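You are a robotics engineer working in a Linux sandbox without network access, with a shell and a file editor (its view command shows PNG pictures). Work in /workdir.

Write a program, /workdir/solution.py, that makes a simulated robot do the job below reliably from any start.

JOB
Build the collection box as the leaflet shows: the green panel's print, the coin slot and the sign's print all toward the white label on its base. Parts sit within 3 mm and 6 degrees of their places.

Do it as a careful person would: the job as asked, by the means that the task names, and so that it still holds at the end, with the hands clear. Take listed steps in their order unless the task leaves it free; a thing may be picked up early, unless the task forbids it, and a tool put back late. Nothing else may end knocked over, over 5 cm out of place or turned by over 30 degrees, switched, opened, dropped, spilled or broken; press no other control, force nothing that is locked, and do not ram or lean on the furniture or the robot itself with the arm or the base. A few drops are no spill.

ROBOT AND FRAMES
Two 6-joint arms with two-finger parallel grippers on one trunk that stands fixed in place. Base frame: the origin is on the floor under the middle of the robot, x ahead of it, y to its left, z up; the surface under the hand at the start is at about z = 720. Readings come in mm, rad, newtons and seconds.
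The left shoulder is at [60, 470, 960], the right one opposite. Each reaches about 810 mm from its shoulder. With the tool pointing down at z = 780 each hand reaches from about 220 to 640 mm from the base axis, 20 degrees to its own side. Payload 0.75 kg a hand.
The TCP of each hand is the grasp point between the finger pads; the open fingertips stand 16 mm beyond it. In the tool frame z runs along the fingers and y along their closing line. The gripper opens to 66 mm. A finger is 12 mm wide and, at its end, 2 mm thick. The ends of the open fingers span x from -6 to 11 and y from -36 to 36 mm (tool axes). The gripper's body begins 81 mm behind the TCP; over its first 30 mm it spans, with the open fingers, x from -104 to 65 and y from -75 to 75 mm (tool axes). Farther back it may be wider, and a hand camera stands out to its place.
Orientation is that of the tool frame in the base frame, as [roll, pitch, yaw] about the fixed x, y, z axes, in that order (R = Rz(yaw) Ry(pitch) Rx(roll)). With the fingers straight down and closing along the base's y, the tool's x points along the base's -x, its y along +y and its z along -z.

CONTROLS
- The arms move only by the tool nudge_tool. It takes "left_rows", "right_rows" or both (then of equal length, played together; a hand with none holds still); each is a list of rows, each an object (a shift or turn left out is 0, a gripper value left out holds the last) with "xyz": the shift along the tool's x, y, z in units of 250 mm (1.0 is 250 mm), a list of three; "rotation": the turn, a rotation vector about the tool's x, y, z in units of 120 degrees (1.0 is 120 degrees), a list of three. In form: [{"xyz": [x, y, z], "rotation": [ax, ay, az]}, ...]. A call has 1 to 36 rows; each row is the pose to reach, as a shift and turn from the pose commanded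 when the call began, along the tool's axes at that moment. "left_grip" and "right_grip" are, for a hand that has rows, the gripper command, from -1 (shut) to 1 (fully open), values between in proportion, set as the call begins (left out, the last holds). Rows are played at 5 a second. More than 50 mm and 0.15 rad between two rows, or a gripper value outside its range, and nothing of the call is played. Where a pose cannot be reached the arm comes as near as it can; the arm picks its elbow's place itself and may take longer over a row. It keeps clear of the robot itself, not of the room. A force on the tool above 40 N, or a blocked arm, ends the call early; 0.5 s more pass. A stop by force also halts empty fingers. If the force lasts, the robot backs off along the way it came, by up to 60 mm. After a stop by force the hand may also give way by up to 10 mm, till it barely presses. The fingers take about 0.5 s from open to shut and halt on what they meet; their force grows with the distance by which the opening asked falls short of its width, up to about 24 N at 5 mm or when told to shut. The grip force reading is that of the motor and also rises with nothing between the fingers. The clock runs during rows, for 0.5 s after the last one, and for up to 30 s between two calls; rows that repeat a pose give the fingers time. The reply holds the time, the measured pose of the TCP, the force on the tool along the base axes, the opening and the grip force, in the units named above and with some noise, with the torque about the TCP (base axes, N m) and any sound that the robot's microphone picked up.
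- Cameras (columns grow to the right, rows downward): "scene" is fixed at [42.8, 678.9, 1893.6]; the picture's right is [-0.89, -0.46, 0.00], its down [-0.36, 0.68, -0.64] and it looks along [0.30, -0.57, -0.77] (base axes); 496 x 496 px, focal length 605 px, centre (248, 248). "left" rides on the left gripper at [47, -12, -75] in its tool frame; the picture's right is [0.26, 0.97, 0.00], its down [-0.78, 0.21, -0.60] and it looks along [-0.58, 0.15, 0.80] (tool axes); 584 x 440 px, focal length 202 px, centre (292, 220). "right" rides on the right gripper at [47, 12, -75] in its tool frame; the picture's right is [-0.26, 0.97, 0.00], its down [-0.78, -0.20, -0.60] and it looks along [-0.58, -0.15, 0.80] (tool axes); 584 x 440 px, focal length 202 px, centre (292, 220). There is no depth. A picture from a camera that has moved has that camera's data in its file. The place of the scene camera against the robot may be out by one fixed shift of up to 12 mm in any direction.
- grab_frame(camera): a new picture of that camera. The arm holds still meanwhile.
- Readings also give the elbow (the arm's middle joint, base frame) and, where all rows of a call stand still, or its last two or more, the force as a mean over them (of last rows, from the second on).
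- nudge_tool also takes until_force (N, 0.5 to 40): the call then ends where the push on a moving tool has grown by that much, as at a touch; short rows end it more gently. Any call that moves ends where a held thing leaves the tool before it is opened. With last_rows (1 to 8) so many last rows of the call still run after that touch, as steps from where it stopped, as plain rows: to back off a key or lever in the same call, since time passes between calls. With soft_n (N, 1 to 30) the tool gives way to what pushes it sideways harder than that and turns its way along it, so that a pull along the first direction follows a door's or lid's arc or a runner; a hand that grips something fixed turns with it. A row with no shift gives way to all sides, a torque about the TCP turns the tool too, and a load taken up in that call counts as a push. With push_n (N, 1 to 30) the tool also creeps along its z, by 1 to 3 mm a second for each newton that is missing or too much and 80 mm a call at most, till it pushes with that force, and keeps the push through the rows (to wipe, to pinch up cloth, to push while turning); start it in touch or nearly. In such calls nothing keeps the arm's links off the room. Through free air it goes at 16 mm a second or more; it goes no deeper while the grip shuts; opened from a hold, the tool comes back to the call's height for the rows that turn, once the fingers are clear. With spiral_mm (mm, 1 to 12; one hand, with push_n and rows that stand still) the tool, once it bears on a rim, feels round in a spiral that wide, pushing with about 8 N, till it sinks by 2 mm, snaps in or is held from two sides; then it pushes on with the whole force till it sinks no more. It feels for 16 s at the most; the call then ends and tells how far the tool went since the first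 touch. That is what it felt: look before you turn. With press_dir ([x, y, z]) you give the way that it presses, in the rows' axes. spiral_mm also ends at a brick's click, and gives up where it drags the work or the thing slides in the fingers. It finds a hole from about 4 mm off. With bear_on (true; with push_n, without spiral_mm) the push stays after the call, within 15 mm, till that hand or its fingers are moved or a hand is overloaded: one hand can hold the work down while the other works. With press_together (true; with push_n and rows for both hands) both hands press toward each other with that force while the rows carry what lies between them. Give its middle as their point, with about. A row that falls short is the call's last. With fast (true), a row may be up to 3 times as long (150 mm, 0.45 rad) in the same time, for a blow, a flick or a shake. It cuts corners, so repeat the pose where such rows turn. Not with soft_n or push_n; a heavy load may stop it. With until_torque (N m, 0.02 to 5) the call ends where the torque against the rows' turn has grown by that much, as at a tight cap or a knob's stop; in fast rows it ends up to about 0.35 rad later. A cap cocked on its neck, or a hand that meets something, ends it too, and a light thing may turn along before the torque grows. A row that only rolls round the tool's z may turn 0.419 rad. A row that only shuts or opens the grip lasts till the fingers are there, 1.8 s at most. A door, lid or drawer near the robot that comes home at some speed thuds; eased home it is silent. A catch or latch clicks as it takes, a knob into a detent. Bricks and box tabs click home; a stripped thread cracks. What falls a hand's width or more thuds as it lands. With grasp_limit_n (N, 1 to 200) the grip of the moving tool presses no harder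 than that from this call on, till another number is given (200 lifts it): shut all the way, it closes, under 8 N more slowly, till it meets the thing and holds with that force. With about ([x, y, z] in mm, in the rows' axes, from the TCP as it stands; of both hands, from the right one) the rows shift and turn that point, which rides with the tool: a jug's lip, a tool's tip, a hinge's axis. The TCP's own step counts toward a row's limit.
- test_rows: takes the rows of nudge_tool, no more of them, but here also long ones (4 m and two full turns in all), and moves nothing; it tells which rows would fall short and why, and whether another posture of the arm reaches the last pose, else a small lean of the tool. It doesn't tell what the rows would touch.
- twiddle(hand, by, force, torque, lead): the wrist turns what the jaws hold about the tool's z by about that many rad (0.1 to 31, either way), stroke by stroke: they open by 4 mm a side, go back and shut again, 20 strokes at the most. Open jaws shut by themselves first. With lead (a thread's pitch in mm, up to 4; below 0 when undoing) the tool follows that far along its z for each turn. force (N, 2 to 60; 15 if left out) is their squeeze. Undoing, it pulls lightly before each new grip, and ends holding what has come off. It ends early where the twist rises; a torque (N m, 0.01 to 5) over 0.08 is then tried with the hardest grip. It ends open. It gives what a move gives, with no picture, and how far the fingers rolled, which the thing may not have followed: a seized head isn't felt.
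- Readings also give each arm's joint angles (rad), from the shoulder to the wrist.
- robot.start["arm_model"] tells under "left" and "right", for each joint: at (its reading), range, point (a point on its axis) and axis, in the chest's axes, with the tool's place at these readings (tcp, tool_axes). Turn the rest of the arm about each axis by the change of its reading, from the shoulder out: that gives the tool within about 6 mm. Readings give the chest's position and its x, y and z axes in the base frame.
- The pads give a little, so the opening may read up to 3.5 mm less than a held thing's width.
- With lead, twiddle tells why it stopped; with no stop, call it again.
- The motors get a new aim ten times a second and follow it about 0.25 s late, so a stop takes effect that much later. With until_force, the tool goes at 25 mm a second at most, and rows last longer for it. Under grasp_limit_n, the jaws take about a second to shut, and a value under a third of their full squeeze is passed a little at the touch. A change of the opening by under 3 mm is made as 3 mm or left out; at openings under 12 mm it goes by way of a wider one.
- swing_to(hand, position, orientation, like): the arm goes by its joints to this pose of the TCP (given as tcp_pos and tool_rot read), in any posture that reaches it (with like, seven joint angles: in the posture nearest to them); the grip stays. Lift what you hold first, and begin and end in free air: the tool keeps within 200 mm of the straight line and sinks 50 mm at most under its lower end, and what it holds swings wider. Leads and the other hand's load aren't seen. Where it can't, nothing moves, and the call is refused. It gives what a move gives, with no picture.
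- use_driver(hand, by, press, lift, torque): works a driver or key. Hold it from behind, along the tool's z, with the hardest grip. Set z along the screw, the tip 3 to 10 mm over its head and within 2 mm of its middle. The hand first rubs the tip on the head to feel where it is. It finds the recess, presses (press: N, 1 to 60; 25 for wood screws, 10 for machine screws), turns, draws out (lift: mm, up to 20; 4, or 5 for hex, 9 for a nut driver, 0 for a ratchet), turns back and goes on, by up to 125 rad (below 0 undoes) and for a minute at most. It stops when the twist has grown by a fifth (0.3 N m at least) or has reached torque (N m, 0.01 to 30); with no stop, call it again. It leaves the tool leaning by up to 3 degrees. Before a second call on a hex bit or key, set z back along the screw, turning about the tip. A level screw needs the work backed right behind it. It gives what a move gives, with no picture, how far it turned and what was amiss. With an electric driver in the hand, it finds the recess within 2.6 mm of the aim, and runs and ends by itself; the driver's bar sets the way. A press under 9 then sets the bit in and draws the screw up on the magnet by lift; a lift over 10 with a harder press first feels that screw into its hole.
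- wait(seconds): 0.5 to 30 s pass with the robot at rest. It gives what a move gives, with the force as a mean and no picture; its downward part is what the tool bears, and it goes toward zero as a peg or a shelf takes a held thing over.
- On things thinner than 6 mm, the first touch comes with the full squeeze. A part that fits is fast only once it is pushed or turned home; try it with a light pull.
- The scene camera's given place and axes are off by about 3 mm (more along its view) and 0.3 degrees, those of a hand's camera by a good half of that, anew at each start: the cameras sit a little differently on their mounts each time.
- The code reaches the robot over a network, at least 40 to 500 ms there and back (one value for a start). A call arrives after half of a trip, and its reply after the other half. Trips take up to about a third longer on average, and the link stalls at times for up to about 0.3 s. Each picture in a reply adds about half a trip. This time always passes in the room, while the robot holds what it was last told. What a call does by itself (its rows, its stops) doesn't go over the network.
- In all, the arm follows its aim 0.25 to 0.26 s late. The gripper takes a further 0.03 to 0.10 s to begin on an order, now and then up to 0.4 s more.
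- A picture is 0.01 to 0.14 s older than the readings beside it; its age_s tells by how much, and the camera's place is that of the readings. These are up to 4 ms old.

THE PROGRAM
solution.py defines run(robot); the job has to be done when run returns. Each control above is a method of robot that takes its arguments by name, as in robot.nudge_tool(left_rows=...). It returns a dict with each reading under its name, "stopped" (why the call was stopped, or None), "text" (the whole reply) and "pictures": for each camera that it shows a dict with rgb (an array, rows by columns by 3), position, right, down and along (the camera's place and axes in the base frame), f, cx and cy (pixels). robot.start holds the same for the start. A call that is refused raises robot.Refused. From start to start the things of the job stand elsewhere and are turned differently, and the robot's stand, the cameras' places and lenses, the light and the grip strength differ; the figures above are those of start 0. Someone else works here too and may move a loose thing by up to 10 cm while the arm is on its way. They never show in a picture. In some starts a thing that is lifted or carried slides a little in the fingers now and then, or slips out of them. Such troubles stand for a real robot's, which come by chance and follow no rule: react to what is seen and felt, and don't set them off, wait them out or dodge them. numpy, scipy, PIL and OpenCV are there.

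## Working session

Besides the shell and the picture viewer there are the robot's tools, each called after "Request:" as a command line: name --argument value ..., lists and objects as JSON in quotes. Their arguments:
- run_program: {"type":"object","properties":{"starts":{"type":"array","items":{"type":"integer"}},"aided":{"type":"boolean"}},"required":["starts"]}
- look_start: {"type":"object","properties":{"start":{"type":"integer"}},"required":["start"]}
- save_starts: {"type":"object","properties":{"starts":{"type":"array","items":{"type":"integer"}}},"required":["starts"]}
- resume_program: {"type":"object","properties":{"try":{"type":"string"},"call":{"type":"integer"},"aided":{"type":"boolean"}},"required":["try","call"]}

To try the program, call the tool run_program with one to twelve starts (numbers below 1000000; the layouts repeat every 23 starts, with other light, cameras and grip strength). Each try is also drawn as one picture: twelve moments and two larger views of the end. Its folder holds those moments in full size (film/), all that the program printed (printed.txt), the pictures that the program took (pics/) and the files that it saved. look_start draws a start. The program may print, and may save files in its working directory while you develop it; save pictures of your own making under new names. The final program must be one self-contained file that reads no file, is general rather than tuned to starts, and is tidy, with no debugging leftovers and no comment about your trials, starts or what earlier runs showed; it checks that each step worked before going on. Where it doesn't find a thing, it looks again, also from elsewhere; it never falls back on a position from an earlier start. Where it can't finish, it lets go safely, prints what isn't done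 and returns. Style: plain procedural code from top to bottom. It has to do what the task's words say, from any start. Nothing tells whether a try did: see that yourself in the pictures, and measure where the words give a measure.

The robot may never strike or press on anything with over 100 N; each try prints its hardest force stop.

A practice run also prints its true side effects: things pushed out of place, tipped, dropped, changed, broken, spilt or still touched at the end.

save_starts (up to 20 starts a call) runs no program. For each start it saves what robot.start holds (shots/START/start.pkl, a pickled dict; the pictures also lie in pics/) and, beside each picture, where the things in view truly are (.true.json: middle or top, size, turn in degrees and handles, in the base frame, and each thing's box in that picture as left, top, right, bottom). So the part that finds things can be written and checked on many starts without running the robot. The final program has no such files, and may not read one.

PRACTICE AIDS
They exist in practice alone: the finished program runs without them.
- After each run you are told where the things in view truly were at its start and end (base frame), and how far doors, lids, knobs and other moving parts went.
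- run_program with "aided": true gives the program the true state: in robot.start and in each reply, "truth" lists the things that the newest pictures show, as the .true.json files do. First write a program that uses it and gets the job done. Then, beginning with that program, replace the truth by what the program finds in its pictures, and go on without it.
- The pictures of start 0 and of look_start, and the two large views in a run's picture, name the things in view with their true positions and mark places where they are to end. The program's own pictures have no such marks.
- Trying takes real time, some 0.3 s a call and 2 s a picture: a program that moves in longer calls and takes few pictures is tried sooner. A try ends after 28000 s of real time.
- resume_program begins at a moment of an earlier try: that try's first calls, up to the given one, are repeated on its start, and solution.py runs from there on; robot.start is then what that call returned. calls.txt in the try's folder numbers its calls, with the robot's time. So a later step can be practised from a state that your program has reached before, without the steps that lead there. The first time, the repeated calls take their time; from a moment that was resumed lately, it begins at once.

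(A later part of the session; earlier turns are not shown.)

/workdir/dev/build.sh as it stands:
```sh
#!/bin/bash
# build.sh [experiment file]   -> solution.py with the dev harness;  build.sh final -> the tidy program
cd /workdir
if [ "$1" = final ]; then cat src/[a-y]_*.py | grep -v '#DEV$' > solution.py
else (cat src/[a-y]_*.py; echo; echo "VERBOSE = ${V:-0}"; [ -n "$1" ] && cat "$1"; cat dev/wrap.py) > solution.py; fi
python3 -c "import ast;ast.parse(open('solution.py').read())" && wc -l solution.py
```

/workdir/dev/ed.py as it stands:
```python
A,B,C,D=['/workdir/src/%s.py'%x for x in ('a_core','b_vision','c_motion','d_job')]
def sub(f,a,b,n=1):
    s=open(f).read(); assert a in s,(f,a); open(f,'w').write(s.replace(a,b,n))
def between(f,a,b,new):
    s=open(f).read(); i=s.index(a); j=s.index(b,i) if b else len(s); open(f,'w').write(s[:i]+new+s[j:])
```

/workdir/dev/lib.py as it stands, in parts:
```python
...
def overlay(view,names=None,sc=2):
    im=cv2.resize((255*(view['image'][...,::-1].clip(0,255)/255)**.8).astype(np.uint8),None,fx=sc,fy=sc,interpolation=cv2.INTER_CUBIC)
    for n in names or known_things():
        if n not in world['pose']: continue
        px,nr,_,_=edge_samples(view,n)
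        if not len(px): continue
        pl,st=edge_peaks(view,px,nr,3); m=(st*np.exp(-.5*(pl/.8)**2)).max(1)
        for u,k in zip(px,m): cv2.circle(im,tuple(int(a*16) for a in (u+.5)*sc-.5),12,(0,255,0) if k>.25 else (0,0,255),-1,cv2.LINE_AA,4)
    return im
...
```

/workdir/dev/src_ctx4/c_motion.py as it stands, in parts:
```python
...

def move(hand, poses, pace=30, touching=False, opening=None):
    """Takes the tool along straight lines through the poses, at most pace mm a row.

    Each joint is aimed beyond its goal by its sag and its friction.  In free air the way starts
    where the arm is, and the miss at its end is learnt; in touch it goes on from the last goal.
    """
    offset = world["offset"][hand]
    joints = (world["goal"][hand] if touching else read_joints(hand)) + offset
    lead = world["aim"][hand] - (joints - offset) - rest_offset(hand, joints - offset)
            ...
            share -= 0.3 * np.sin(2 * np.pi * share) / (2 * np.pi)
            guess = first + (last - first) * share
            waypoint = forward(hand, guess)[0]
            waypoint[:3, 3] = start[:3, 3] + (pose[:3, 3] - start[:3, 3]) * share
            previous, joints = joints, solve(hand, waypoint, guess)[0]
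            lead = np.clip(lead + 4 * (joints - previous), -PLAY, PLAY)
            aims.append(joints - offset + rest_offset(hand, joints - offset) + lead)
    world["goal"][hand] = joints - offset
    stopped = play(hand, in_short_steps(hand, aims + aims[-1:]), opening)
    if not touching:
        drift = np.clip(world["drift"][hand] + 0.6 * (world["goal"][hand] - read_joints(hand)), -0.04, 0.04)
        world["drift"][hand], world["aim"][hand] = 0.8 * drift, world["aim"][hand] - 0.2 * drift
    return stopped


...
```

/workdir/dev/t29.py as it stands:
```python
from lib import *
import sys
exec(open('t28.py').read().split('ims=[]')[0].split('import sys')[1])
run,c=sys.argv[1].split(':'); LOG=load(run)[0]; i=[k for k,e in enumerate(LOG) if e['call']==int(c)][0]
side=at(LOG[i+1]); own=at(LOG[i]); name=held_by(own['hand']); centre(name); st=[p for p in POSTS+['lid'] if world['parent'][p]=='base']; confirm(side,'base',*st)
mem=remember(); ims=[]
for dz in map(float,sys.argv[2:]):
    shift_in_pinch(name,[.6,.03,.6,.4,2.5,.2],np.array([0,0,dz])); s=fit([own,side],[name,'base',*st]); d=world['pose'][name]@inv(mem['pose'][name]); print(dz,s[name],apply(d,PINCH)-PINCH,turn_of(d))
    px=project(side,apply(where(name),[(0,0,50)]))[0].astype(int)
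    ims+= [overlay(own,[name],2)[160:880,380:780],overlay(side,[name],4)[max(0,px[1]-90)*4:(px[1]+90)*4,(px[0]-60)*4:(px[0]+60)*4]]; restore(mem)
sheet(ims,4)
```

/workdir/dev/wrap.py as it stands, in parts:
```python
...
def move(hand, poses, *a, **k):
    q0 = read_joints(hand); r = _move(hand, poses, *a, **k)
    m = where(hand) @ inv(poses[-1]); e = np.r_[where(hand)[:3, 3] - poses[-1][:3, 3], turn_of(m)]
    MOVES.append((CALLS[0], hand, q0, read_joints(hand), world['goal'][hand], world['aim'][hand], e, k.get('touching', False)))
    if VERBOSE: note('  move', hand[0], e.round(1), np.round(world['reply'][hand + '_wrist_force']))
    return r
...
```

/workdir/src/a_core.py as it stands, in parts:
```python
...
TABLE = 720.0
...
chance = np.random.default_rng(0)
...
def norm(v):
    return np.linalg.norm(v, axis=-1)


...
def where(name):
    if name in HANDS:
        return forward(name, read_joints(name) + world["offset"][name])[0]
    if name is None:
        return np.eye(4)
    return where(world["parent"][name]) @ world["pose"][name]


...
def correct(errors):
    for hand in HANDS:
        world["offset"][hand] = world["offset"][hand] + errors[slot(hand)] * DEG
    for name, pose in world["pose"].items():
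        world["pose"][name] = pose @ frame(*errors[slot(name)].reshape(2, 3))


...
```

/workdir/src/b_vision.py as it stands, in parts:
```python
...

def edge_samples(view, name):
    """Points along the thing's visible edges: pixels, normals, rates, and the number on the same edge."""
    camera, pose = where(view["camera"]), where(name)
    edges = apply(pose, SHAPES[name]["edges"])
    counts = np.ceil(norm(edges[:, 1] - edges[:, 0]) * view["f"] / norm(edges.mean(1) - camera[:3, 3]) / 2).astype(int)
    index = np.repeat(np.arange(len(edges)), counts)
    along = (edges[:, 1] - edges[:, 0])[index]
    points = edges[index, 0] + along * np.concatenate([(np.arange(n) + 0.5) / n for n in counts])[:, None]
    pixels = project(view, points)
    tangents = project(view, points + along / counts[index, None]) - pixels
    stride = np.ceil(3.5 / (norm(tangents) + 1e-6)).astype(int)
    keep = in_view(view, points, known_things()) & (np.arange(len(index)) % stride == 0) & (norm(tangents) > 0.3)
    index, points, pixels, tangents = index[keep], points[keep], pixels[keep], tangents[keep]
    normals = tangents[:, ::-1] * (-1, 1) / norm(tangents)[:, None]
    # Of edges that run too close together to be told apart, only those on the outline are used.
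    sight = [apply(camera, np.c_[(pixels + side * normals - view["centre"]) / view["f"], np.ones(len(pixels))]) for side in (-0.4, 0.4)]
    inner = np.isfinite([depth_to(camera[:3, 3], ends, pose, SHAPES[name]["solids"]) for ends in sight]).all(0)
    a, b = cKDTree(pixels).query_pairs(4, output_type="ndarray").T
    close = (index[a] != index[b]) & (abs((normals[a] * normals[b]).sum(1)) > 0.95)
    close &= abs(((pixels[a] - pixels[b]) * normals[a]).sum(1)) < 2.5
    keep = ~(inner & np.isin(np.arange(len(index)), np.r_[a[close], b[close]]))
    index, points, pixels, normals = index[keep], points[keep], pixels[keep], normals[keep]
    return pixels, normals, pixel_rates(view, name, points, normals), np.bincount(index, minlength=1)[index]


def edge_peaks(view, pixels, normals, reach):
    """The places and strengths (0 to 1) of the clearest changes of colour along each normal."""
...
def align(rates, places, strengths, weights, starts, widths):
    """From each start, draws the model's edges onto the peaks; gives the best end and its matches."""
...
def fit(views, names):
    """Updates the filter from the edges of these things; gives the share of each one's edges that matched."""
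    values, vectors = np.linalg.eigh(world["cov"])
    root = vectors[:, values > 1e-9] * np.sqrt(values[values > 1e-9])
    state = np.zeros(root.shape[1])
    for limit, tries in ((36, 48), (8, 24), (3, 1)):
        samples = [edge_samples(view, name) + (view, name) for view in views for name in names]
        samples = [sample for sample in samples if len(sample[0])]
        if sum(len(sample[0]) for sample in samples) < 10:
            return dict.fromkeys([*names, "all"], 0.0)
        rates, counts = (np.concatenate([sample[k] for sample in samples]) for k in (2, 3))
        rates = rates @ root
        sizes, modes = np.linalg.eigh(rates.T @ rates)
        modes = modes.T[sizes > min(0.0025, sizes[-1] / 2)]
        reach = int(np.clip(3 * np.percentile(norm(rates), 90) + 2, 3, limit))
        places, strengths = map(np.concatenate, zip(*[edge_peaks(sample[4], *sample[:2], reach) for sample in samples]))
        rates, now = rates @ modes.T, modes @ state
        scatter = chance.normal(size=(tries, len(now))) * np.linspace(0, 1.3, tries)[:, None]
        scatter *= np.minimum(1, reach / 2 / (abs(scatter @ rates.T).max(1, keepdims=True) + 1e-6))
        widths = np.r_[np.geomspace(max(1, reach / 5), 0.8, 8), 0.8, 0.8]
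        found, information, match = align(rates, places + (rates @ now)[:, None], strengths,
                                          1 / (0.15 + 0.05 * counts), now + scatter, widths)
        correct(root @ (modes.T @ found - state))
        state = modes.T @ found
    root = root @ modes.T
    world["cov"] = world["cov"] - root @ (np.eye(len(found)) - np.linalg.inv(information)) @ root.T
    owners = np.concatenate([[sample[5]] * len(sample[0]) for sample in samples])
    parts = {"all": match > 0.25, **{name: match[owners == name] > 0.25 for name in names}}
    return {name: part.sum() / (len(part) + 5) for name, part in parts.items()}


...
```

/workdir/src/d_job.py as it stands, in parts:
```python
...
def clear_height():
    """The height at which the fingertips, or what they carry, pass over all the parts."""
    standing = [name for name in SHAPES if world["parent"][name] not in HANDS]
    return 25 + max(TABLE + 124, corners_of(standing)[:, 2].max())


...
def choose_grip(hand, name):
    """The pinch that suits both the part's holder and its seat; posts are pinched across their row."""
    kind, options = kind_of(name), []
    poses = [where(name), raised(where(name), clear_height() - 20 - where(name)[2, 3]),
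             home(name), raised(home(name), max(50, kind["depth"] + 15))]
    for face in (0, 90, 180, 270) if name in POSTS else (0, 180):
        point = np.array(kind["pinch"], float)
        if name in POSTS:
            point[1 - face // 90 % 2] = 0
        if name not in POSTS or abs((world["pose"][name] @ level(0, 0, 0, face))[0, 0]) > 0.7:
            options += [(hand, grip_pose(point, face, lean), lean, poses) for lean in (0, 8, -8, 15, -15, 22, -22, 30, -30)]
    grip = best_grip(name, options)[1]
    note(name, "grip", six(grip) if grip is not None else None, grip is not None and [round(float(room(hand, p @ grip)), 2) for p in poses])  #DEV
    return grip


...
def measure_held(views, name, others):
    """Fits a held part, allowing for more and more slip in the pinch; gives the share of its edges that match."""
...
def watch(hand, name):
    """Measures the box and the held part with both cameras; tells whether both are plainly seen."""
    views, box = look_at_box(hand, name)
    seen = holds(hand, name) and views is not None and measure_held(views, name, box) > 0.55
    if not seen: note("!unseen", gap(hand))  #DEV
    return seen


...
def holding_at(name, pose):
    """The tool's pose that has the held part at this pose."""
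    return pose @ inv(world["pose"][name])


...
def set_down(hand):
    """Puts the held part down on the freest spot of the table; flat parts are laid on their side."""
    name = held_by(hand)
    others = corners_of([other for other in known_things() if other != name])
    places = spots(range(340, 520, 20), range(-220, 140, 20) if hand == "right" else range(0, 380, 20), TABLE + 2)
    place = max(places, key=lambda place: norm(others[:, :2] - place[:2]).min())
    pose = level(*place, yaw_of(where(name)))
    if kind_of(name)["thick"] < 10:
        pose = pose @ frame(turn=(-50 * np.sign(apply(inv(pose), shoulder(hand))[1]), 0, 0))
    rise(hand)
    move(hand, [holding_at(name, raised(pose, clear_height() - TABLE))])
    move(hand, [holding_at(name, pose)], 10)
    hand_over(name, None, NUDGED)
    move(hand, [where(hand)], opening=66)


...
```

View /workdir/dev/m.png

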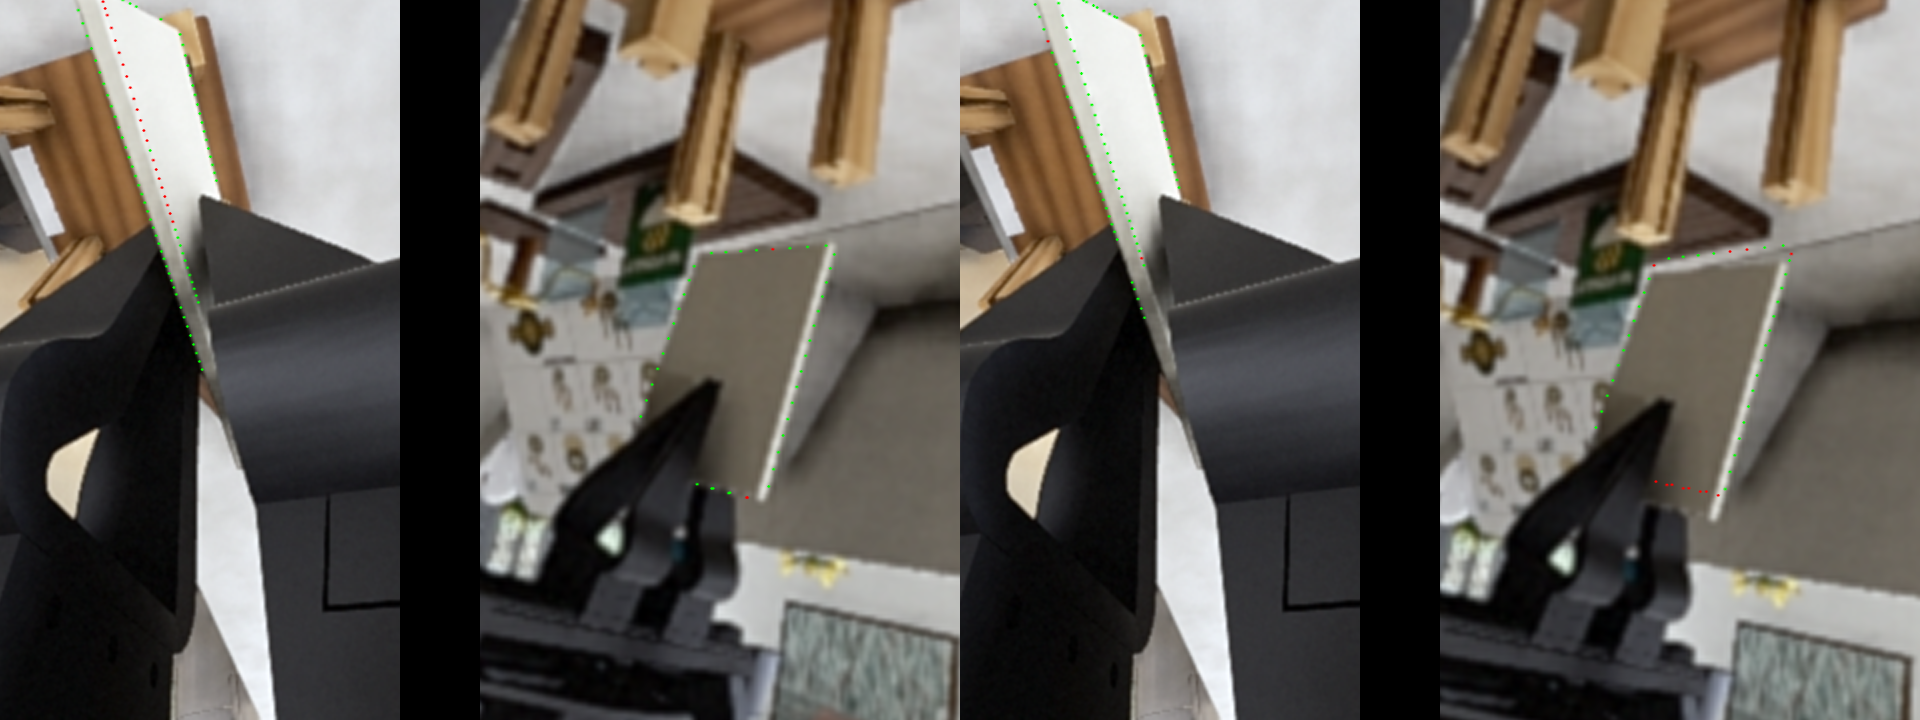

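```bash
cd /workdir/dev; cat > e.py <<'E'
from ed import *
sub(B,'''    """Points along the thing's visible edges: pixels, normals, rates, and the number on the same edge."""''',
'''    """Points along the thing's visible edges: pixels, normals, rates, the number on the same edge, and how broad it shows."""''')
sub(B,'''    stride = np.ceil(3.5 / (norm(tangents) + 1e-6)).astype(int)
''','''    stride = np.ceil(3.5 * breadth(view, points) / (norm(tangents) + 1e-6)).astype(int)
''')
sub(B,'''np.bincount(index, minlength=1)[index]
''','''np.bincount(index, minlength=1)[index], breadth(view, points)
''')
sub(B,'''def edge_samples(''','''def breadth(view, points):
    """How many pixels broad an edge shows at these points; close to the lens its rounding tells."""
    return np.hypot(1, 0.4 * view["f"] / norm(points - where(view["camera"])[:3, 3]))


def edge_samples(''')
between(B,'''        samples = [edge_samples(view, name) + (view, name)''','''        correct(root @ (modes.T''','''        samples = [(view, name, *edge_samples(view, name)) for view in views for name in names]
        samples = [sample for sample in samples if len(sample[2])]
        if sum(len(sample[2]) for sample in samples) < 10:
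            return dict.fromkeys([*names, "all"], 0.0)
        rates, counts, broad = (np.concatenate([sample[k] for sample in samples]) for k in (4, 5, 6))
        reach = int(np.clip(3 * np.percentile(norm(rates @ root), 90) + 2, 4, limit))
        places, strengths = map(np.concatenate, zip(*[edge_peaks(sample[0], *sample[2:4], reach) for sample in samples]))
        rates, places = rates @ root / broad[:, None], places / broad[:, None]
        sizes, modes = np.linalg.eigh(rates.T @ rates)
        modes = modes.T[sizes > min(0.0025, sizes[-1] / 2)]
        rates, now = rates @ modes.T, modes @ state
        scatter = chance.normal(size=(tries, len(now))) * np.linspace(0, 1.3, tries)[:, None]
        scatter *= np.minimum(1, reach / 2 / (abs(scatter @ rates.T * broad).max(1, keepdims=True) + 1e-6))
        widths = np.r_[np.geomspace(max(1, reach / 5 / broad.mean()), 0.8, 8), 0.8, 0.8]
        found, information, match = align(rates, places + (rates @ now)[:, None], strengths,
                                          1 / (0.15 + 0.05 * counts), now + scatter, widths)
''')
sub(B,'[[sample[5]] * len(sample[0]) for','[[sample[1]] * len(sample[2]) for')
sub(B,'(8, 24), (3, 1))','(8, 24), (4, 1))')
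sub('/workdir/dev/lib.py','px,nr,_,_=edge_samples(view,n)','px,nr,_,_,br=edge_samples(view,n)')
sub('/workdir/dev/lib.py','edge_peaks(view,px,nr,3); m=(st*np.exp(-.5*(pl/.8)**2))','edge_peaks(view,px,nr,4); m=(st*np.exp(-.5*(pl/br[:,None]/.8)**2))')
E
python3 e.py; export OMP_NUM_THREADS=1; python3 t29.py 017_start114:206 0 7; (python3 t28.py 017_start101:180:195 017_start108:0:115 017_start117:80:112 017_start104:40:300 > a.txt &  python3 t28.py 017_start114 017_start122:240:520 > b.txt; wait); cat a.txt b.txt
```

```text
0.0 0.9354838709677419 [ 0.25  0.02 -1.04] [-0.07  0.4  -0.12]
7.0 0.8699186991869918 [ 0.53 -0.18  6.11] [-0.96 -0.58 -0.42]
017_start101
  post 4 183:0.85* [-2,30,-1,4] 186:0.95 [-1,30,0,3] 192:0.85* [-2,16,0,2] 
017_start108
  post 1 48:0.85 [0,0,-2,0] 52:0.89 [0,1,-1,0] 56:0.91 [0,1,0,0] 60:0.90 [0,1,0,0] 63:0.91 [0,1,0,1] 69:0.86 [0,1,0,1] 72:0.89 [0,1,0,1] 79:0.90 [0,1,-1,1] 82:0.87 [0,1,0,1] 88:0.87 [0,1,0,2] 92:0.91 [0,1,0,2] 98:0.85 [0,1,-1,2] 102:0.86 [0,1,-1,2] 105:0.90 [0,2,0,1] 112:0.88 [0,1,-1,2] 115:0.89 [0,1,0,2] 
017_start117
  post 2 94:0.87* [0,10,0,0] 98:0.91 [0,10,0,0] 102:0.90 [0,10,0,0] 106:0.92 [0,10,0,0] 110:0.90 [0,10,0,0] 
017_start104
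  post 1 55:0.82 [0,0,0,0] 58:0.84 [0,0,0,0] 63:0.90 [0,0,0,0] 69:0.90 [0,0,0,0] 72:0.91 [0,0,0,-1] 78:0.84 [0,0,0,-1] 83:0.91 [0,0,0,-1] 90:0.90 [0,0,0,-1] 93:0.93 [0,0,0,-1] 
  post 2 120:0.95 [0,0,1,0] 123:0.84 [0,0,1,0] 128:0.92 [0,0,1,0] 135:0.92 [0,0,0,0] 138:0.91 [0,0,0,1] 
  post 3 160:0.83 [0,0,-1,0] 163:0.87 [0,0,-1,0] 169:0.88 [0,0,-1,0] 176:0.89 [0,-1,0,0] 179:0.90 [0,-1,-1,0] 
  post 4 203:0.86 [-1,0,0,0] 206:0.83 [-1,0,0,0] 210:0.93 [-1,0,0,0] 217:0.91 [-1,0,0,0] 220:0.94 [-1,0,0,0] 223:0.95 [-1,0,0,0] 
  back panel 249:0.82 [1,-4,-1,1] 252:0.86 [1,-3,-1,1] 257:0.89 [1,-3,-1,1] 263:0.84 [1,-3,-1,2] 266:0.86 [1,-3,-1,1] 271:0.89 [1,-4,-1,1] 276:0.91 [1,-3,-1,1] 283:0.86 [1,-3,-1,1] 286:0.87 [1,-4,-2,1] 289:0.88 [1,-4,-2,1] 295:0.92 [1,-3,-1,0] 299:0.85 [1,-3,-1,0] 
017_start114
  post 1 46:0.93 [0,0,0,0] 50:0.92 [0,0,0,0] 54:0.92 [0,0,0,0] 61:0.91 [0,0,0,0] 64:0.94 [0,0,0,1] 
  post 2 89:0.95 [0,0,-1,0] 93:0.94 [0,0,-1,0] 99:0.94 [0,0,-1,0] 104:0.94 [0,0,-1,0] 107:0.94 [0,0,-1,0] 
  post 3 132:0.90 [0,0,-1,0] 136:0.93 [0,0,-1,0] 139:0.92 [0,0,-1,0] 143:0.90 [1,1,0,1] 146:0.93 [1,1,0,1] 
  post 4 170:0.93 [-1,0,1,0] 173:0.93 [-1,0,1,0] 176:0.91 [-1,0,1,0] 181:0.80* [0,0,1,0] 184:0.80* [0,0,1,0] 
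  back panel 203:0.94 [0,-1,0,0] 206:0.93 [0,-2,0,1] 209:0.94 [0,-2,0,1] 214:0.94 [0,-1,0,0] 217:0.94 [0,0,0,0] 220:0.91 [0,0,0,-1] 
  first pane 240:0.94 [0,0,0,0] 243:0.88 [0,0,0,0] 247:0.91 [1,1,0,0] 251:0.92 [0,2,0,-1] 254:0.91 [1,2,0,0] 257:0.94 [1,1,0,0] 
  second pane 278:0.91 [0,0,0,-1] 281:0.94 [0,0,0,0] 285:0.94 [0,0,0,0] 291:0.95 [0,0,0,0] 294:0.94 [1,0,0,0] 297:0.92 [1,0,0,0] 
  front panel 320:0.95 [-1,0,0,-1] 323:0.91 [-1,0,0,-1] 326:0.89 [-2,0,0,0] 333:0.89 [-1,0,0,0] 336:0.92 [-1,-1,0,0] 339:0.91 [-2,-1,0,0] 342:0.83 [-2,-1,0,-1] 
  lid 368:0.94 [0,0,0,0] 372:0.94 [0,0,0,0] 376:0.94 [0,0,0,0] 381:0.94 [0,0,0,0] 384:0.96 [0,0,0,0] 387:0.94 [0,0,0,0] 
  sign 409:0.88 [0,0,0,0] 412:0.90 [0,-1,0,1] 416:0.89 [0,-1,0,0] 423:0.92 [-1,-1,1,1] 426:0.92 [-1,-1,1,1] 429:0.93 [-1,-1,1,2] 
017_start122
  back panel 258:0.94 [-1,0,0,0] 261:0.95 [-1,0,0,0] 265:0.95 [-1,1,0,0] 272:0.93 [-1,1,0,0] 275:0.94 [-1,1,0,1] 278:0.92 [-1,1,-1,-1] 
  first pane 299:0.94 [1,-1,0,0] 302:0.92 [1,0,0,0] 306:0.89 [1,0,0,0] 313:0.91 [1,1,0,0] 316:0.93 [1,1,0,0] 319:0.94 [1,1,-1,0] 
  second pane 345:0.93 [-1,1,1,1] 349:0.94 [-1,4,0,1] 353:0.92 [-1,5,0,0] 357:0.95 [-1,5,0,1] 360:0.88 [-1,5,0,1] 363:0.91 [-1,5,0,1] 
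  front panel 386:0.93 [0,-1,0,-1] 389:0.91 [0,3,0,0] 395:0.93 [0,3,0,0] 402:0.89 [0,3,0,0] 405:0.92 [0,3,0,0] 408:0.76* [-1,5,0,-2] 
  lid 443:0.96 [0,0,0,0] 446:0.97 [0,0,0,0] 450:0.97 [0,0,0,0] 454:0.96 [0,0,0,0] 457:0.97 [0,0,0,-1] 460:0.96 [0,0,0,-1] 
  sign 486:0.91 [0,-1,0,2] 489:0.91 [0,0,0,0] 493:0.92 [0,-1,0,-1] 500:0.90 [0,-1,1,-1] 503:0.87 [1,0,1,-1] 506:0.86 [0,0,1,-1] 
```

```bash
cd /workdir/dev; cat > e.py <<'E'
from ed import *
sub(D,'measure_held(views, name, box) > 0.55','measure_held(views, name, box) > 0.68')
sub(D,'''    return 25 + max(TABLE + 124''','''    return 35 + max(TABLE + 124''')
sub(D,'clear_height() - 20 - where(name)[2, 3]','clear_height() - 25 - where(name)[2, 3]')
sub(C,'def move(hand, poses, pace=30, touching=False, opening=None):','def move(hand, poses, pace=30, touching=False, **options):')
sub(C,'aims + aims[-1:]), opening)','aims + aims[-1:]), **options)')
sub(D,'''    move(hand, [holding_at(name, pose)], 10)
''','''    move(hand, [holding_at(name, pose)], 6, until_force=12)
''')
E
python3 e.py; ./build.sh
```

```text
1309 solution.py
```

Request:
run_program --starts '[101,104,108,117,200,201,202,203,205,206]' --aided true

```text
start 101: the program ran to its end; ended at 781 s after 554 calls; force stops 0; side effects: none; picture: runs/018_start101/film.png
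truly, at the start (base frame, mm): collection box base middle [506.0, -67.0, 732.0], turned -120.0 degrees; grooved post middle [408.0, -222.0, 784.0], turned 84.0 degrees; grooved post middle [402.0, -282.0, 784.0], turned 174.0 degrees; grooved post middle [397.0, -342.0, 784.0], turned 84.0 degrees; grooved post middle [391.0, -401.0, 784.0], turned -6.0 degrees; front panel middle [496.0, -335.0, 775.0], turned -90.0 degrees; side pane middle [496.0, -459.0, 775.0], turned -90.0 degrees; back panel middle [586.0, -335.0, 775.0], turned -90.0 degrees; side pane middle [582.0, -459.0, 775.0], turned -90.0 degrees; slotted lid middle [395.0, 119.0, 738.0], turned -91.0 degrees; egg-shaped sign middle [422.0, 307.0, 776.0], turned -116.0 degrees; post block middle [399.0, -312.0, 733.0], turned -96.0 degrees; panel block middle [539.0, -397.0, 730.0], turned -90.0 degrees; cross arm middle [540.0, -600.0, 771.0], turned 0.0 degrees; branch stand middle [540.0, -600.0, 759.0], turned -90.0 degrees; candelabrum stem middle [470.0, -685.0, 772.0], turned -90.0 degrees
truly, at the end (base frame, mm): collection box base middle [349.0, -60.0, 732.0], turned -100.0 degrees; grooved post middle [294.0, -99.0, 786.0], turned -10.0 degrees; grooved post middle [388.0, -116.0, 786.0], turned 80.0 degrees; front panel middle [300.0, -51.0, 793.0], turned -100.0 degrees; side pane middle [340.0, -110.0, 793.0], turned -10.0 degrees; slotted lid middle [349.0, -60.0, 854.0], turned -100.0 degrees; egg-shaped sign middle [355.0, -61.0, 909.0], turned -100.0 degrees; post block middle [395.0, -315.0, 733.0], turned -96.0 degrees; sign block middle [423.0, 306.0, 729.0], turned -116.0 degrees; panel block middle [536.0, -397.0, 730.0], turned -90.0 degrees; cross arm middle [540.0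, -600.0, 771.0], turned 0.0 degrees
The collection box is built.

start 104: the program ran to its end; ended at 473 s after 282 calls; force stops 0; side effects: none; picture: runs/018_start104/film.png
truly, at the start (base frame, mm): collection box base middle [534.0, -26.0, 732.0], turned -97.0 degrees; grooved post middle [435.0, -224.0, 784.0], turned 82.0 degrees; grooved post middle [427.0, -283.0, 784.0], turned 172.0 degrees; grooved post middle [419.0, -343.0, 784.0], turned 82.0 degrees; grooved post middle [411.0, -402.0, 784.0], turned -8.0 degrees; front panel middle [529.0, -244.0, 775.0], turned -84.0 degrees; side pane middle [541.0, -367.0, 775.0], turned -84.0 degrees; back panel middle [619.0, -235.0, 775.0], turned -84.0 degrees; side pane middle [627.0, -359.0, 775.0], turned -84.0 degrees; slotted lid middle [515.0, 164.0, 738.0], turned -105.0 degrees; egg-shaped sign middle [380.0, 334.0, 776.0], turned -84.0 degrees; post block middle [423.0, -313.0, 733.0], turned -98.0 degrees; panel block middle [578.0, -301.0, 730.0], turned -84.0 degrees; cross arm middle [540.0, -550.0, 771.0], turned 0.0 degrees; branch stand middle [540.0, -550.0, 759.0], turned -90.0 degrees; candelabrum stem middle [470.0, -635.0, 772.0], turned -90.0 degrees
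truly, at the end (base frame, mm): collection box base middle [368.0, -28.0, 732.0], turned -89.0 degrees; grooved post middle [324.0, -232.0, 778.0], turned 179.0 degrees; grooved post middle [424.0, -286.0, 784.0], turned 173.0 degrees; grooved post middle [417.0, -345.0, 784.0], turned 83.0 degrees; grooved post middle [410.0, -405.0, 784.0], turned -7.0 degrees; front panel middle [529.0, -244.0, 775.0], turned -84.0 degrees; side pane middle [541.0, -367.0, 775.0], turned -84.0 degrees; back panel middle [619.0, -235.0, 775.0], turned -84.0 degrees; side pane middle [627.0, -359.0, 775.0], turned -84.0 degrees; slotted lid middle [515.0, 164.0, 738.0], turned -105.0 degrees; egg-shaped sign middle [380.0, 334.0, 776.0], turned -84.0 degrees; sign block middle [382.0, 334.0, 729.0], turned -84.0 degrees; post block middle [420.0, -315.0, 733.0], turned -97.0 degrees; cross arm middle [540.0, -550.0, 771.0], turned 0.0 degrees; panel block middle [578.0, -301.0, 730.0], turned -84.0 degrees
Not done: post 1, post 2, post 3, post 4, back panel, first pane, second pane, front panel, lid, sign

start 108: the program ran to its end; ended at 778 s after 444 calls; force stops 0; side effects: none; picture: runs/018_start108/film.png
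truly, at the start (base frame, mm): collection box base middle [519.0, -84.0, 732.0], turned -53.0 degrees; grooved post middle [417.0, -284.0, 784.0], turned 60.0 degrees; grooved post middle [387.0, -337.0, 784.0], turned 150.0 degrees; grooved post middle [357.0, -389.0, 784.0], turned 60.0 degrees; grooved post middle [328.0, -441.0, 784.0], turned -30.0 degrees; front panel middle [527.0, -277.0, 775.0], turned -95.0 degrees; side pane middle [517.0, -400.0, 775.0], turned -95.0 degrees; back panel middle [617.0, -285.0, 775.0], turned -95.0 degrees; side pane middle [602.0, -408.0, 775.0], turned -95.0 degrees; slotted lid middle [443.0, 130.0, 738.0], turned -60.0 degrees; egg-shaped sign middle [522.0, 294.0, 776.0], turned -116.0 degrees; post block middle [372.0, -363.0, 733.0], turned -120.0 degrees; panel block middle [565.0, -342.0, 730.0], turned -95.0 degrees; cross arm middle [540.0, -600.0, 771.0], turned 0.0 degrees; branch stand middle [540.0, -600.0, 759.0], turned -90.0 degrees; candelabrum stem middle [470.0, -685.0, 772.0], turned -90.0 degrees
truly, at the end (base frame, mm): collection box base middle [350.0, -63.0, 732.0], turned -76.0 degrees; grooved post middle [385.0, -5.0, 786.0], turned -166.0 degrees; grooved post middle [409.0, -98.0, 786.0], turned 104.0 degrees; grooved post middle [292.0, -28.0, 786.0], turned -76.0 degrees; grooved post middle [315.0, -122.0, 786.0], turned 14.0 degrees; front panel middle [301.0, -75.0, 793.0], turned -76.0 degrees; side pane middle [339.0, -14.0, 793.0], turned 14.0 degrees; back panel middle [399.0, -51.0, 793.0], turned -76.0 degrees; side pane middle [362.0, -112.0, 793.0], turned 15.0 degrees; slotted lid middle [331.0, 357.0, 738.0], turned -75.0 degrees; egg-shaped sign middle [522.0, 294.0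, 776.0], turned -116.0 degrees; post block middle [372.0, -365.0, 733.0], turned -120.0 degrees; sign block middle [524.0, 293.0, 729.0], turned -116.0 degrees; panel block middle [562.0, -343.0, 730.0], turned -96.0 degrees; cross arm middle [540.0, -600.0, 771.0], turned 0.0 degrees
Not done: lid, sign

start 117: the program ran to its end; ended at 806 s after 548 calls; force stops 0; side effects: none; picture: runs/018_start117/film.png
truly, at the start (base frame, mm): collection box base middle [543.0, -3.0, 732.0], turned -102.0 degrees; grooved post middle [400.0, -229.0, 784.0], turned 93.0 degrees; grooved post middle [403.0, -289.0, 784.0], turned -177.0 degrees; grooved post middle [405.0, -349.0, 784.0], turned 93.0 degrees; grooved post middle [408.0, -409.0, 784.0], turned 3.0 degrees; front panel middle [497.0, -252.0, 775.0], turned -81.0 degrees; side pane middle [517.0, -374.0, 775.0], turned -81.0 degrees; back panel middle [586.0, -237.0, 775.0], turned -81.0 degrees; side pane middle [602.0, -360.0, 775.0], turned -81.0 degrees; slotted lid middle [507.0, 191.0, 738.0], turned -117.0 degrees; egg-shaped sign middle [454.0, 365.0, 776.0], turned -78.0 degrees; post block middle [404.0, -319.0, 733.0], turned -87.0 degrees; panel block middle [550.0, -306.0, 730.0], turned -81.0 degrees; sign block middle [456.0, 365.0, 729.0], turned -78.0 degrees; cross arm middle [540.0, -550.0, 771.0], turned 0.0 degrees
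truly, at the end (base frame, mm): collection box base middle [349.0, -57.0, 732.0], turned -84.0 degrees; grooved post middle [392.0, -5.0, 786.0], turned -174.0 degrees; grooved post middle [296.0, -15.0, 786.0], turned -84.0 degrees; grooved post middle [402.0, -100.0, 786.0], turned 96.0 degrees; grooved post middle [307.0, -110.0, 786.0], turned 6.0 degrees; front panel middle [299.0, -63.0, 793.0], turned -84.0 degrees; side pane middle [343.0, -7.0, 793.0], turned 6.0 degrees; back panel middle [399.0, -52.0, 793.0], turned -84.0 degrees; side pane middle [354.0, -108.0, 793.0], turned 6.0 degrees; slotted lid middle [348.0, -57.0, 854.0], turned -84.0 degrees; egg-shaped sign middle [352.0, -56.0, 909.0], turned -83.0 degrees; post block middle [399.0, -320.0, 733.0], turned -88.0 degrees; sign block middle [456.0, 365.0, 729.0], turned -78.0 degrees; panel block middle [548.0, -306.0, 730.0], turned -81.0 degrees; cross arm middle [540.0, -550.0, 771.0], turned 0.0 degrees; branch stand middle [540.0, -550.0, 759.0], turned -90.0 degrees
The collection box is built.

start 200: the program ran to its end; ended at 951 s after 706 calls; force stops 0; side effects: none; picture: runs/018_start200/film.png
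truly, at the start (base frame, mm): collection box base middle [519.0, -84.0, 732.0], turned -53.0 degrees; grooved post middle [417.0, -284.0, 784.0], turned 60.0 degrees; grooved post middle [387.0, -337.0, 784.0], turned 150.0 degrees; grooved post middle [357.0, -389.0, 784.0], turned 60.0 degrees; grooved post middle [328.0, -441.0, 784.0], turned -30.0 degrees; front panel middle [527.0, -277.0, 775.0], turned -95.0 degrees; side pane middle [517.0, -400.0, 775.0], turned -95.0 degrees; back panel middle [617.0, -285.0, 775.0], turned -95.0 degrees; side pane middle [602.0, -408.0, 775.0], turned -95.0 degrees; slotted lid middle [443.0, 130.0, 738.0], turned -60.0 degrees; egg-shaped sign middle [522.0, 294.0, 776.0], turned -116.0 degrees; post block middle [372.0, -363.0, 733.0], turned -120.0 degrees; panel block middle [565.0, -342.0, 730.0], turned -95.0 degrees; cross arm middle [540.0, -600.0, 771.0], turned 0.0 degrees; branch stand middle [540.0, -600.0, 759.0], turned -90.0 degrees; candelabrum stem middle [470.0, -685.0, 772.0], turned -90.0 degrees
truly, at the end (base frame, mm): collection box base middle [357.0, -90.0, 732.0], turned -76.0 degrees; grooved post middle [392.0, -32.0, 786.0], turned -165.0 degrees; grooved post middle [416.0, -125.0, 786.0], turned 104.0 degrees; grooved post middle [299.0, -55.0, 786.0], turned -76.0 degrees; grooved post middle [323.0, -149.0, 786.0], turned 15.0 degrees; front panel middle [309.0, -103.0, 793.0], turned -76.0 degrees; side pane middle [345.0, -41.0, 793.0], turned 14.0 degrees; back panel middle [406.0, -78.0, 793.0], turned -76.0 degrees; side pane middle [369.0, -139.0, 793.0], turned 14.0 degrees; slotted lid middle [346.0, 161.0, 738.0], turned -77.0 degrees; egg-shaped sign middle [522.0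, 294.0, 776.0], turned -116.0 degrees; post block middle [372.0, -362.0, 733.0], turned -120.0 degrees; panel block middle [563.0, -342.0, 730.0], turned -95.0 degrees; sign block middle [524.0, 293.0, 729.0], turned -116.0 degrees; cross arm middle [540.0, -600.0, 771.0], turned 0.0 degrees; branch stand middle [540.0, -600.0, 759.0], turned -90.0 degrees
Not done: lid, sign

start 201: the program ran to its end; ended at 806 s after 531 calls; force stops 0; side effects: none; picture: runs/018_start201/film.png
truly, at the start (base frame, mm): collection box base middle [505.0, -19.0, 732.0], turned -67.0 degrees; grooved post middle [327.0, -205.0, 784.0], turned 114.0 degrees; grooved post middle [351.0, -260.0, 784.0], turned -156.0 degrees; grooved post middle [376.0, -315.0, 784.0], turned 114.0 degrees; grooved post middle [400.0, -370.0, 784.0], turned 24.0 degrees; front panel middle [502.0, -237.0, 775.0], turned -90.0 degrees; side pane middle [502.0, -361.0, 775.0], turned -90.0 degrees; back panel middle [592.0, -237.0, 775.0], turned -90.0 degrees; side pane middle [588.0, -361.0, 775.0], turned -90.0 degrees; slotted lid middle [450.0, 199.0, 738.0], turned -81.0 degrees; egg-shaped sign middle [508.0, 389.0, 776.0], turned -71.0 degrees; post block middle [364.0, -288.0, 733.0], turned -66.0 degrees; panel block middle [545.0, -299.0, 730.0], turned -90.0 degrees; cross arm middle [540.0, -550.0, 771.0], turned 0.0 degrees; branch stand middle [540.0, -550.0, 759.0], turned -90.0 degrees; candelabrum stem middle [470.0, -635.0, 772.0], turned -90.0 degrees
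truly, at the end (base frame, mm): collection box base middle [341.0, -58.0, 732.0], turned -85.0 degrees; grooved post middle [385.0, -7.0, 786.0], turned -175.0 degrees; grooved post middle [289.0, -14.0, 786.0], turned -85.0 degrees; grooved post middle [393.0, -102.0, 786.0], turned 95.0 degrees; grooved post middle [297.0, -110.0, 786.0], turned 5.0 degrees; front panel middle [290.0, -62.0, 793.0], turned -85.0 degrees; side pane middle [336.0, -8.0, 793.0], turned 5.0 degrees; back panel middle [392.0, -54.0, 793.0], turned -85.0 degrees; side pane middle [345.0, -109.0, 793.0], turned 5.0 degrees; slotted lid middle [341.0, -58.0, 854.0], turned -85.0 degrees; egg-shaped sign middle [344.0, -58.0, 909.0], turned -85.0 degrees; post block middle [362.0, -288.0, 733.0], turned -65.0 degrees; sign block middle [509.0, 389.0, 729.0], turned -71.0 degrees; panel block middle [543.0, -300.0, 730.0], turned -91.0 degrees; cross arm middle [540.0, -550.0, 771.0], turned 0.0 degrees; branch stand middle [540.0, -550.0, 759.0], turned -90.0 degrees
The collection box is built.

start 202: the program ran to its end; ended at 1705 s after 879 calls; force stops 0; side effects: none; picture: runs/018_start202/film.png
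truly, at the start (base frame, mm): collection box base middle [508.0, -15.0, 732.0], turned -65.0 degrees; grooved post middle [429.0, -206.0, 784.0], turned 96.0 degrees; grooved post middle [435.0, -265.0, 784.0], turned -174.0 degrees; grooved post middle [442.0, -325.0, 784.0], turned 96.0 degrees; grooved post middle [448.0, -385.0, 784.0], turned 6.0 degrees; front panel middle [529.0, -257.0, 775.0], turned -90.0 degrees; side pane middle [528.0, -381.0, 775.0], turned -90.0 degrees; back panel middle [619.0, -257.0, 775.0], turned -90.0 degrees; side pane middle [614.0, -381.0, 775.0], turned -90.0 degrees; slotted lid middle [450.0, 189.0, 738.0], turned -85.0 degrees; egg-shaped sign middle [426.0, 360.0, 776.0], turned -94.0 degrees; post block middle [438.0, -295.0, 733.0], turned -84.0 degrees; panel block middle [572.0, -319.0, 730.0], turned -90.0 degrees; cross arm middle [540.0, -550.0, 771.0], turned 0.0 degrees; branch stand middle [540.0, -550.0, 759.0], turned -90.0 degrees; candelabrum stem middle [470.0, -635.0, 772.0], turned -90.0 degrees
truly, at the end (base frame, mm): collection box base middle [361.0, -48.0, 732.0], turned -88.0 degrees; grooved post middle [407.0, 2.0, 786.0], turned -177.0 degrees; grooved post middle [311.0, -2.0, 786.0], turned -88.0 degrees; grooved post middle [411.0, -94.0, 786.0], turned 92.0 degrees; front panel middle [310.0, -50.0, 793.0], turned -88.0 degrees; side pane middle [359.0, 2.0, 793.0], turned 3.0 degrees; back panel middle [412.0, -45.0, 793.0], turned -87.0 degrees; side pane middle [363.0, -99.0, 793.0], turned 3.0 degrees; slotted lid middle [361.0, -48.0, 853.0], turned -88.0 degrees; egg-shaped sign middle [366.0, -48.0, 909.0], turned -88.0 degrees; post block middle [438.0, -296.0, 733.0],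 turned -83.0 degrees; sign block middle [429.0, 360.0, 729.0], turned -94.0 degrees; panel block middle [568.0, -319.0, 730.0], turned -90.0 degrees; cross arm middle [540.0, -550.0, 771.0], turned 0.0 degrees; branch stand middle [540.0, -550.0, 759.0], turned -90.0 degrees; candelabrum stem middle [470.0, -635.0, 772.0], turned -90.0 degrees
The collection box is built.

start 203: the program ran to its end; ended at 909 s after 513 calls; force stops 0; side effects: none; picture: runs/018_start203/film.png
truly, at the start (base frame, mm): collection box base middle [458.0, -61.0, 732.0], turned -63.0 degrees; grooved post middle [399.0, -259.0, 784.0], turned 69.0 degrees; grooved post middle [377.0, -315.0, 784.0], turned 159.0 degrees; grooved post middle [355.0, -371.0, 784.0], turned 69.0 degrees; grooved post middle [333.0, -427.0, 784.0], turned -21.0 degrees; front panel middle [539.0, -272.0, 775.0], turned -101.0 degrees; side pane middle [517.0, -394.0, 775.0], turned -101.0 degrees; back panel middle [628.0, -288.0, 775.0], turned -101.0 degrees; side pane middle [601.0, -410.0, 775.0], turned -101.0 degrees; slotted lid middle [456.0, 149.0, 738.0], turned -90.0 degrees; egg-shaped sign middle [473.0, 306.0, 776.0], turned -61.0 degrees; post block middle [366.0, -343.0, 733.0], turned -111.0 degrees; cross arm middle [540.0, -600.0, 771.0], turned 0.0 degrees; panel block middle [570.0, -341.0, 730.0], turned -101.0 degrees; candelabrum stem middle [470.0, -685.0, 772.0], turned -90.0 degrees; branch stand middle [540.0, -600.0, 759.0], turned -90.0 degrees
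truly, at the end (base frame, mm): collection box base middle [359.0, -49.0, 732.0], turned -86.0 degrees; grooved post middle [315.0, -100.0, 786.0], turned 5.0 degrees; grooved post middle [411.0, -94.0, 786.0], turned 94.0 degrees; grooved post middle [308.0, -5.0, 786.0], turned -86.0 degrees; grooved post middle [404.0, 2.0, 786.0], turned -176.0 degrees; front panel middle [309.0, -52.0, 793.0], turned -85.0 degrees; side pane middle [355.0, 1.0, 793.0], turned 3.0 degrees; back panel middle [410.0, -46.0, 793.0], turned -86.0 degrees; side pane middle [363.0, -100.0, 793.0], turned 4.0 degrees; slotted lid middle [359.0, -49.0, 854.0], turned -86.0 degrees; egg-shaped sign middle [362.0, -48.0, 909.0], turned -85.0 degrees; post block middle [364.0, -345.0, 733.0], turned -111.0 degrees; sign block middle [476.0, 308.0, 729.0], turned -61.0 degrees; panel block middle [565.0, -342.0, 730.0], turned -100.0 degrees; cross arm middle [540.0, -600.0, 771.0], turned 0.0 degrees
The collection box is built.

start 205: the program ran to its end; ended at 877 s after 435 calls; force stops 0; side effects: none; picture: runs/018_start205/film.png
truly, at the start (base frame, mm): collection box base middle [472.0, 7.0, 732.0], turned -121.0 degrees; grooved post middle [372.0, -216.0, 784.0], turned 93.0 degrees; grooved post middle [375.0, -276.0, 784.0], turned -177.0 degrees; grooved post middle [377.0, -336.0, 784.0], turned 93.0 degrees; grooved post middle [380.0, -396.0, 784.0], turned 3.0 degrees; front panel middle [499.0, -270.0, 775.0], turned -85.0 degrees; side pane middle [509.0, -393.0, 775.0], turned -85.0 degrees; back panel middle [588.0, -262.0, 775.0], turned -85.0 degrees; side pane middle [595.0, -386.0, 775.0], turned -85.0 degrees; slotted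 lid middle [476.0, 208.0, 738.0], turned -95.0 degrees; egg-shaped sign middle [451.0, 374.0, 776.0], turned -117.0 degrees; post block middle [376.0, -306.0, 733.0], turned -87.0 degrees; panel block middle [547.0, -328.0, 730.0], turned -85.0 degrees; cross arm middle [540.0, -550.0, 771.0], turned 0.0 degrees; branch stand middle [540.0, -550.0, 759.0], turned -90.0 degrees; candelabrum stem middle [470.0, -635.0, 772.0], turned -90.0 degrees
truly, at the end (base frame, mm): collection box base middle [355.0, -31.0, 732.0], turned -99.0 degrees; grooved post middle [301.0, -71.0, 786.0], turned -9.0 degrees; grooved post middle [395.0, -86.0, 786.0], turned 81.0 degrees; grooved post middle [316.0, 24.0, 786.0], turned -98.0 degrees; grooved post middle [411.0, 9.0, 786.0], turned 171.0 degrees; front panel middle [306.0, -23.0, 793.0], turned -99.0 degrees; side pane middle [365.0, 19.0, 793.0], turned -9.0 degrees; back panel middle [406.0, -38.0, 793.0], turned -99.0 degrees; side pane middle [348.0, -81.0, 793.0], turned -9.0 degrees; slotted lid middle [473.0, 208.0, 738.0], turned -95.0 degrees; egg-shaped sign middle [451.0, 374.0, 776.0], turned -117.0 degrees; post block middle [373.0, -308.0, 733.0], turned -88.0 degrees; sign block middle [453.0, 373.0, 729.0], turned -117.0 degrees; panel block middle [545.0, -328.0, 730.0], turned -86.0 degrees; cross arm middle [540.0, -550.0, 771.0], turned 0.0 degrees; branch stand middle [540.0, -550.0, 759.0], turned -90.0 degrees
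Not done: lid, sign

start 206: the program ran to its end; ended at 31 s after 15 calls; force stops 0; side effects: none; picture: runs/018_start206/film.png
truly, at the start (base frame, mm): collection box base middle [475.0, -14.0, 732.0], turned -107.0 degrees; grooved post middle [372.0, -205.0, 784.0], turned 108.0 degrees; grooved post middle [391.0, -262.0, 784.0], turned -162.0 degrees; grooved post middle [410.0, -319.0, 784.0], turned 108.0 degrees; grooved post middle [429.0, -376.0, 784.0], turned 18.0 degrees; front panel middle [512.0, -268.0, 775.0], turned -91.0 degrees; side pane middle [510.0, -392.0, 775.0], turned -91.0 degrees; back panel middle [602.0, -269.0, 775.0], turned -91.0 degrees; side pane middle [596.0, -393.0, 775.0], turned -91.0 degrees; slotted lid middle [559.0, 188.0, 738.0], turned -98.0 degrees; egg-shaped sign middle [599.0, 326.0, 776.0], turned -77.0 degrees; post block middle [400.0, -291.0, 733.0], turned -72.0 degrees; panel block middle [554.0, -331.0, 730.0], turned -91.0 degrees; cross arm middle [540.0, -550.0, 771.0], turned 0.0 degrees; branch stand middle [540.0, -550.0, 759.0], turned -90.0 degrees; candelabrum stem middle [470.0, -635.0, 772.0], turned -90.0 degrees
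truly, at the end (base frame, mm): collection box base middle [475.0, -14.0, 732.0], turned -107.0 degrees; grooved post middle [372.0, -205.0, 784.0], turned 108.0 degrees; grooved post middle [391.0, -262.0, 784.0], turned -162.0 degrees; grooved post middle [410.0, -319.0, 784.0], turned 108.0 degrees; grooved post middle [429.0, -376.0, 784.0], turned 18.0 degrees; front panel middle [512.0, -268.0, 775.0], turned -91.0 degrees; side pane middle [510.0, -392.0, 775.0], turned -91.0 degrees; back panel middle [602.0, -269.0, 775.0], turned -91.0 degrees; side pane middle [596.0, -393.0, 775.0], turned -91.0 degrees; slotted lid middle [559.0, 188.0, 738.0], turned -98.0 degrees; egg-shaped sign middle [599.0, 326.0, 776.0], turned -77.0 degrees; post block middle [400.0, -291.0, 733.0], turned -72.0 degrees; panel block middle [554.0, -331.0, 730.0], turned -91.0 degrees; cross arm middle [540.0, -550.0, 771.0], turned 0.0 degrees; sign block middle [601.0, 326.0, 729.0], turned -77.0 degrees; branch stand middle [540.0, -550.0, 759.0], turned -90.0 degrees
Not done: post 1, post 2, post 3, post 4, back panel, first pane, second pane, front panel, lid, sign
```

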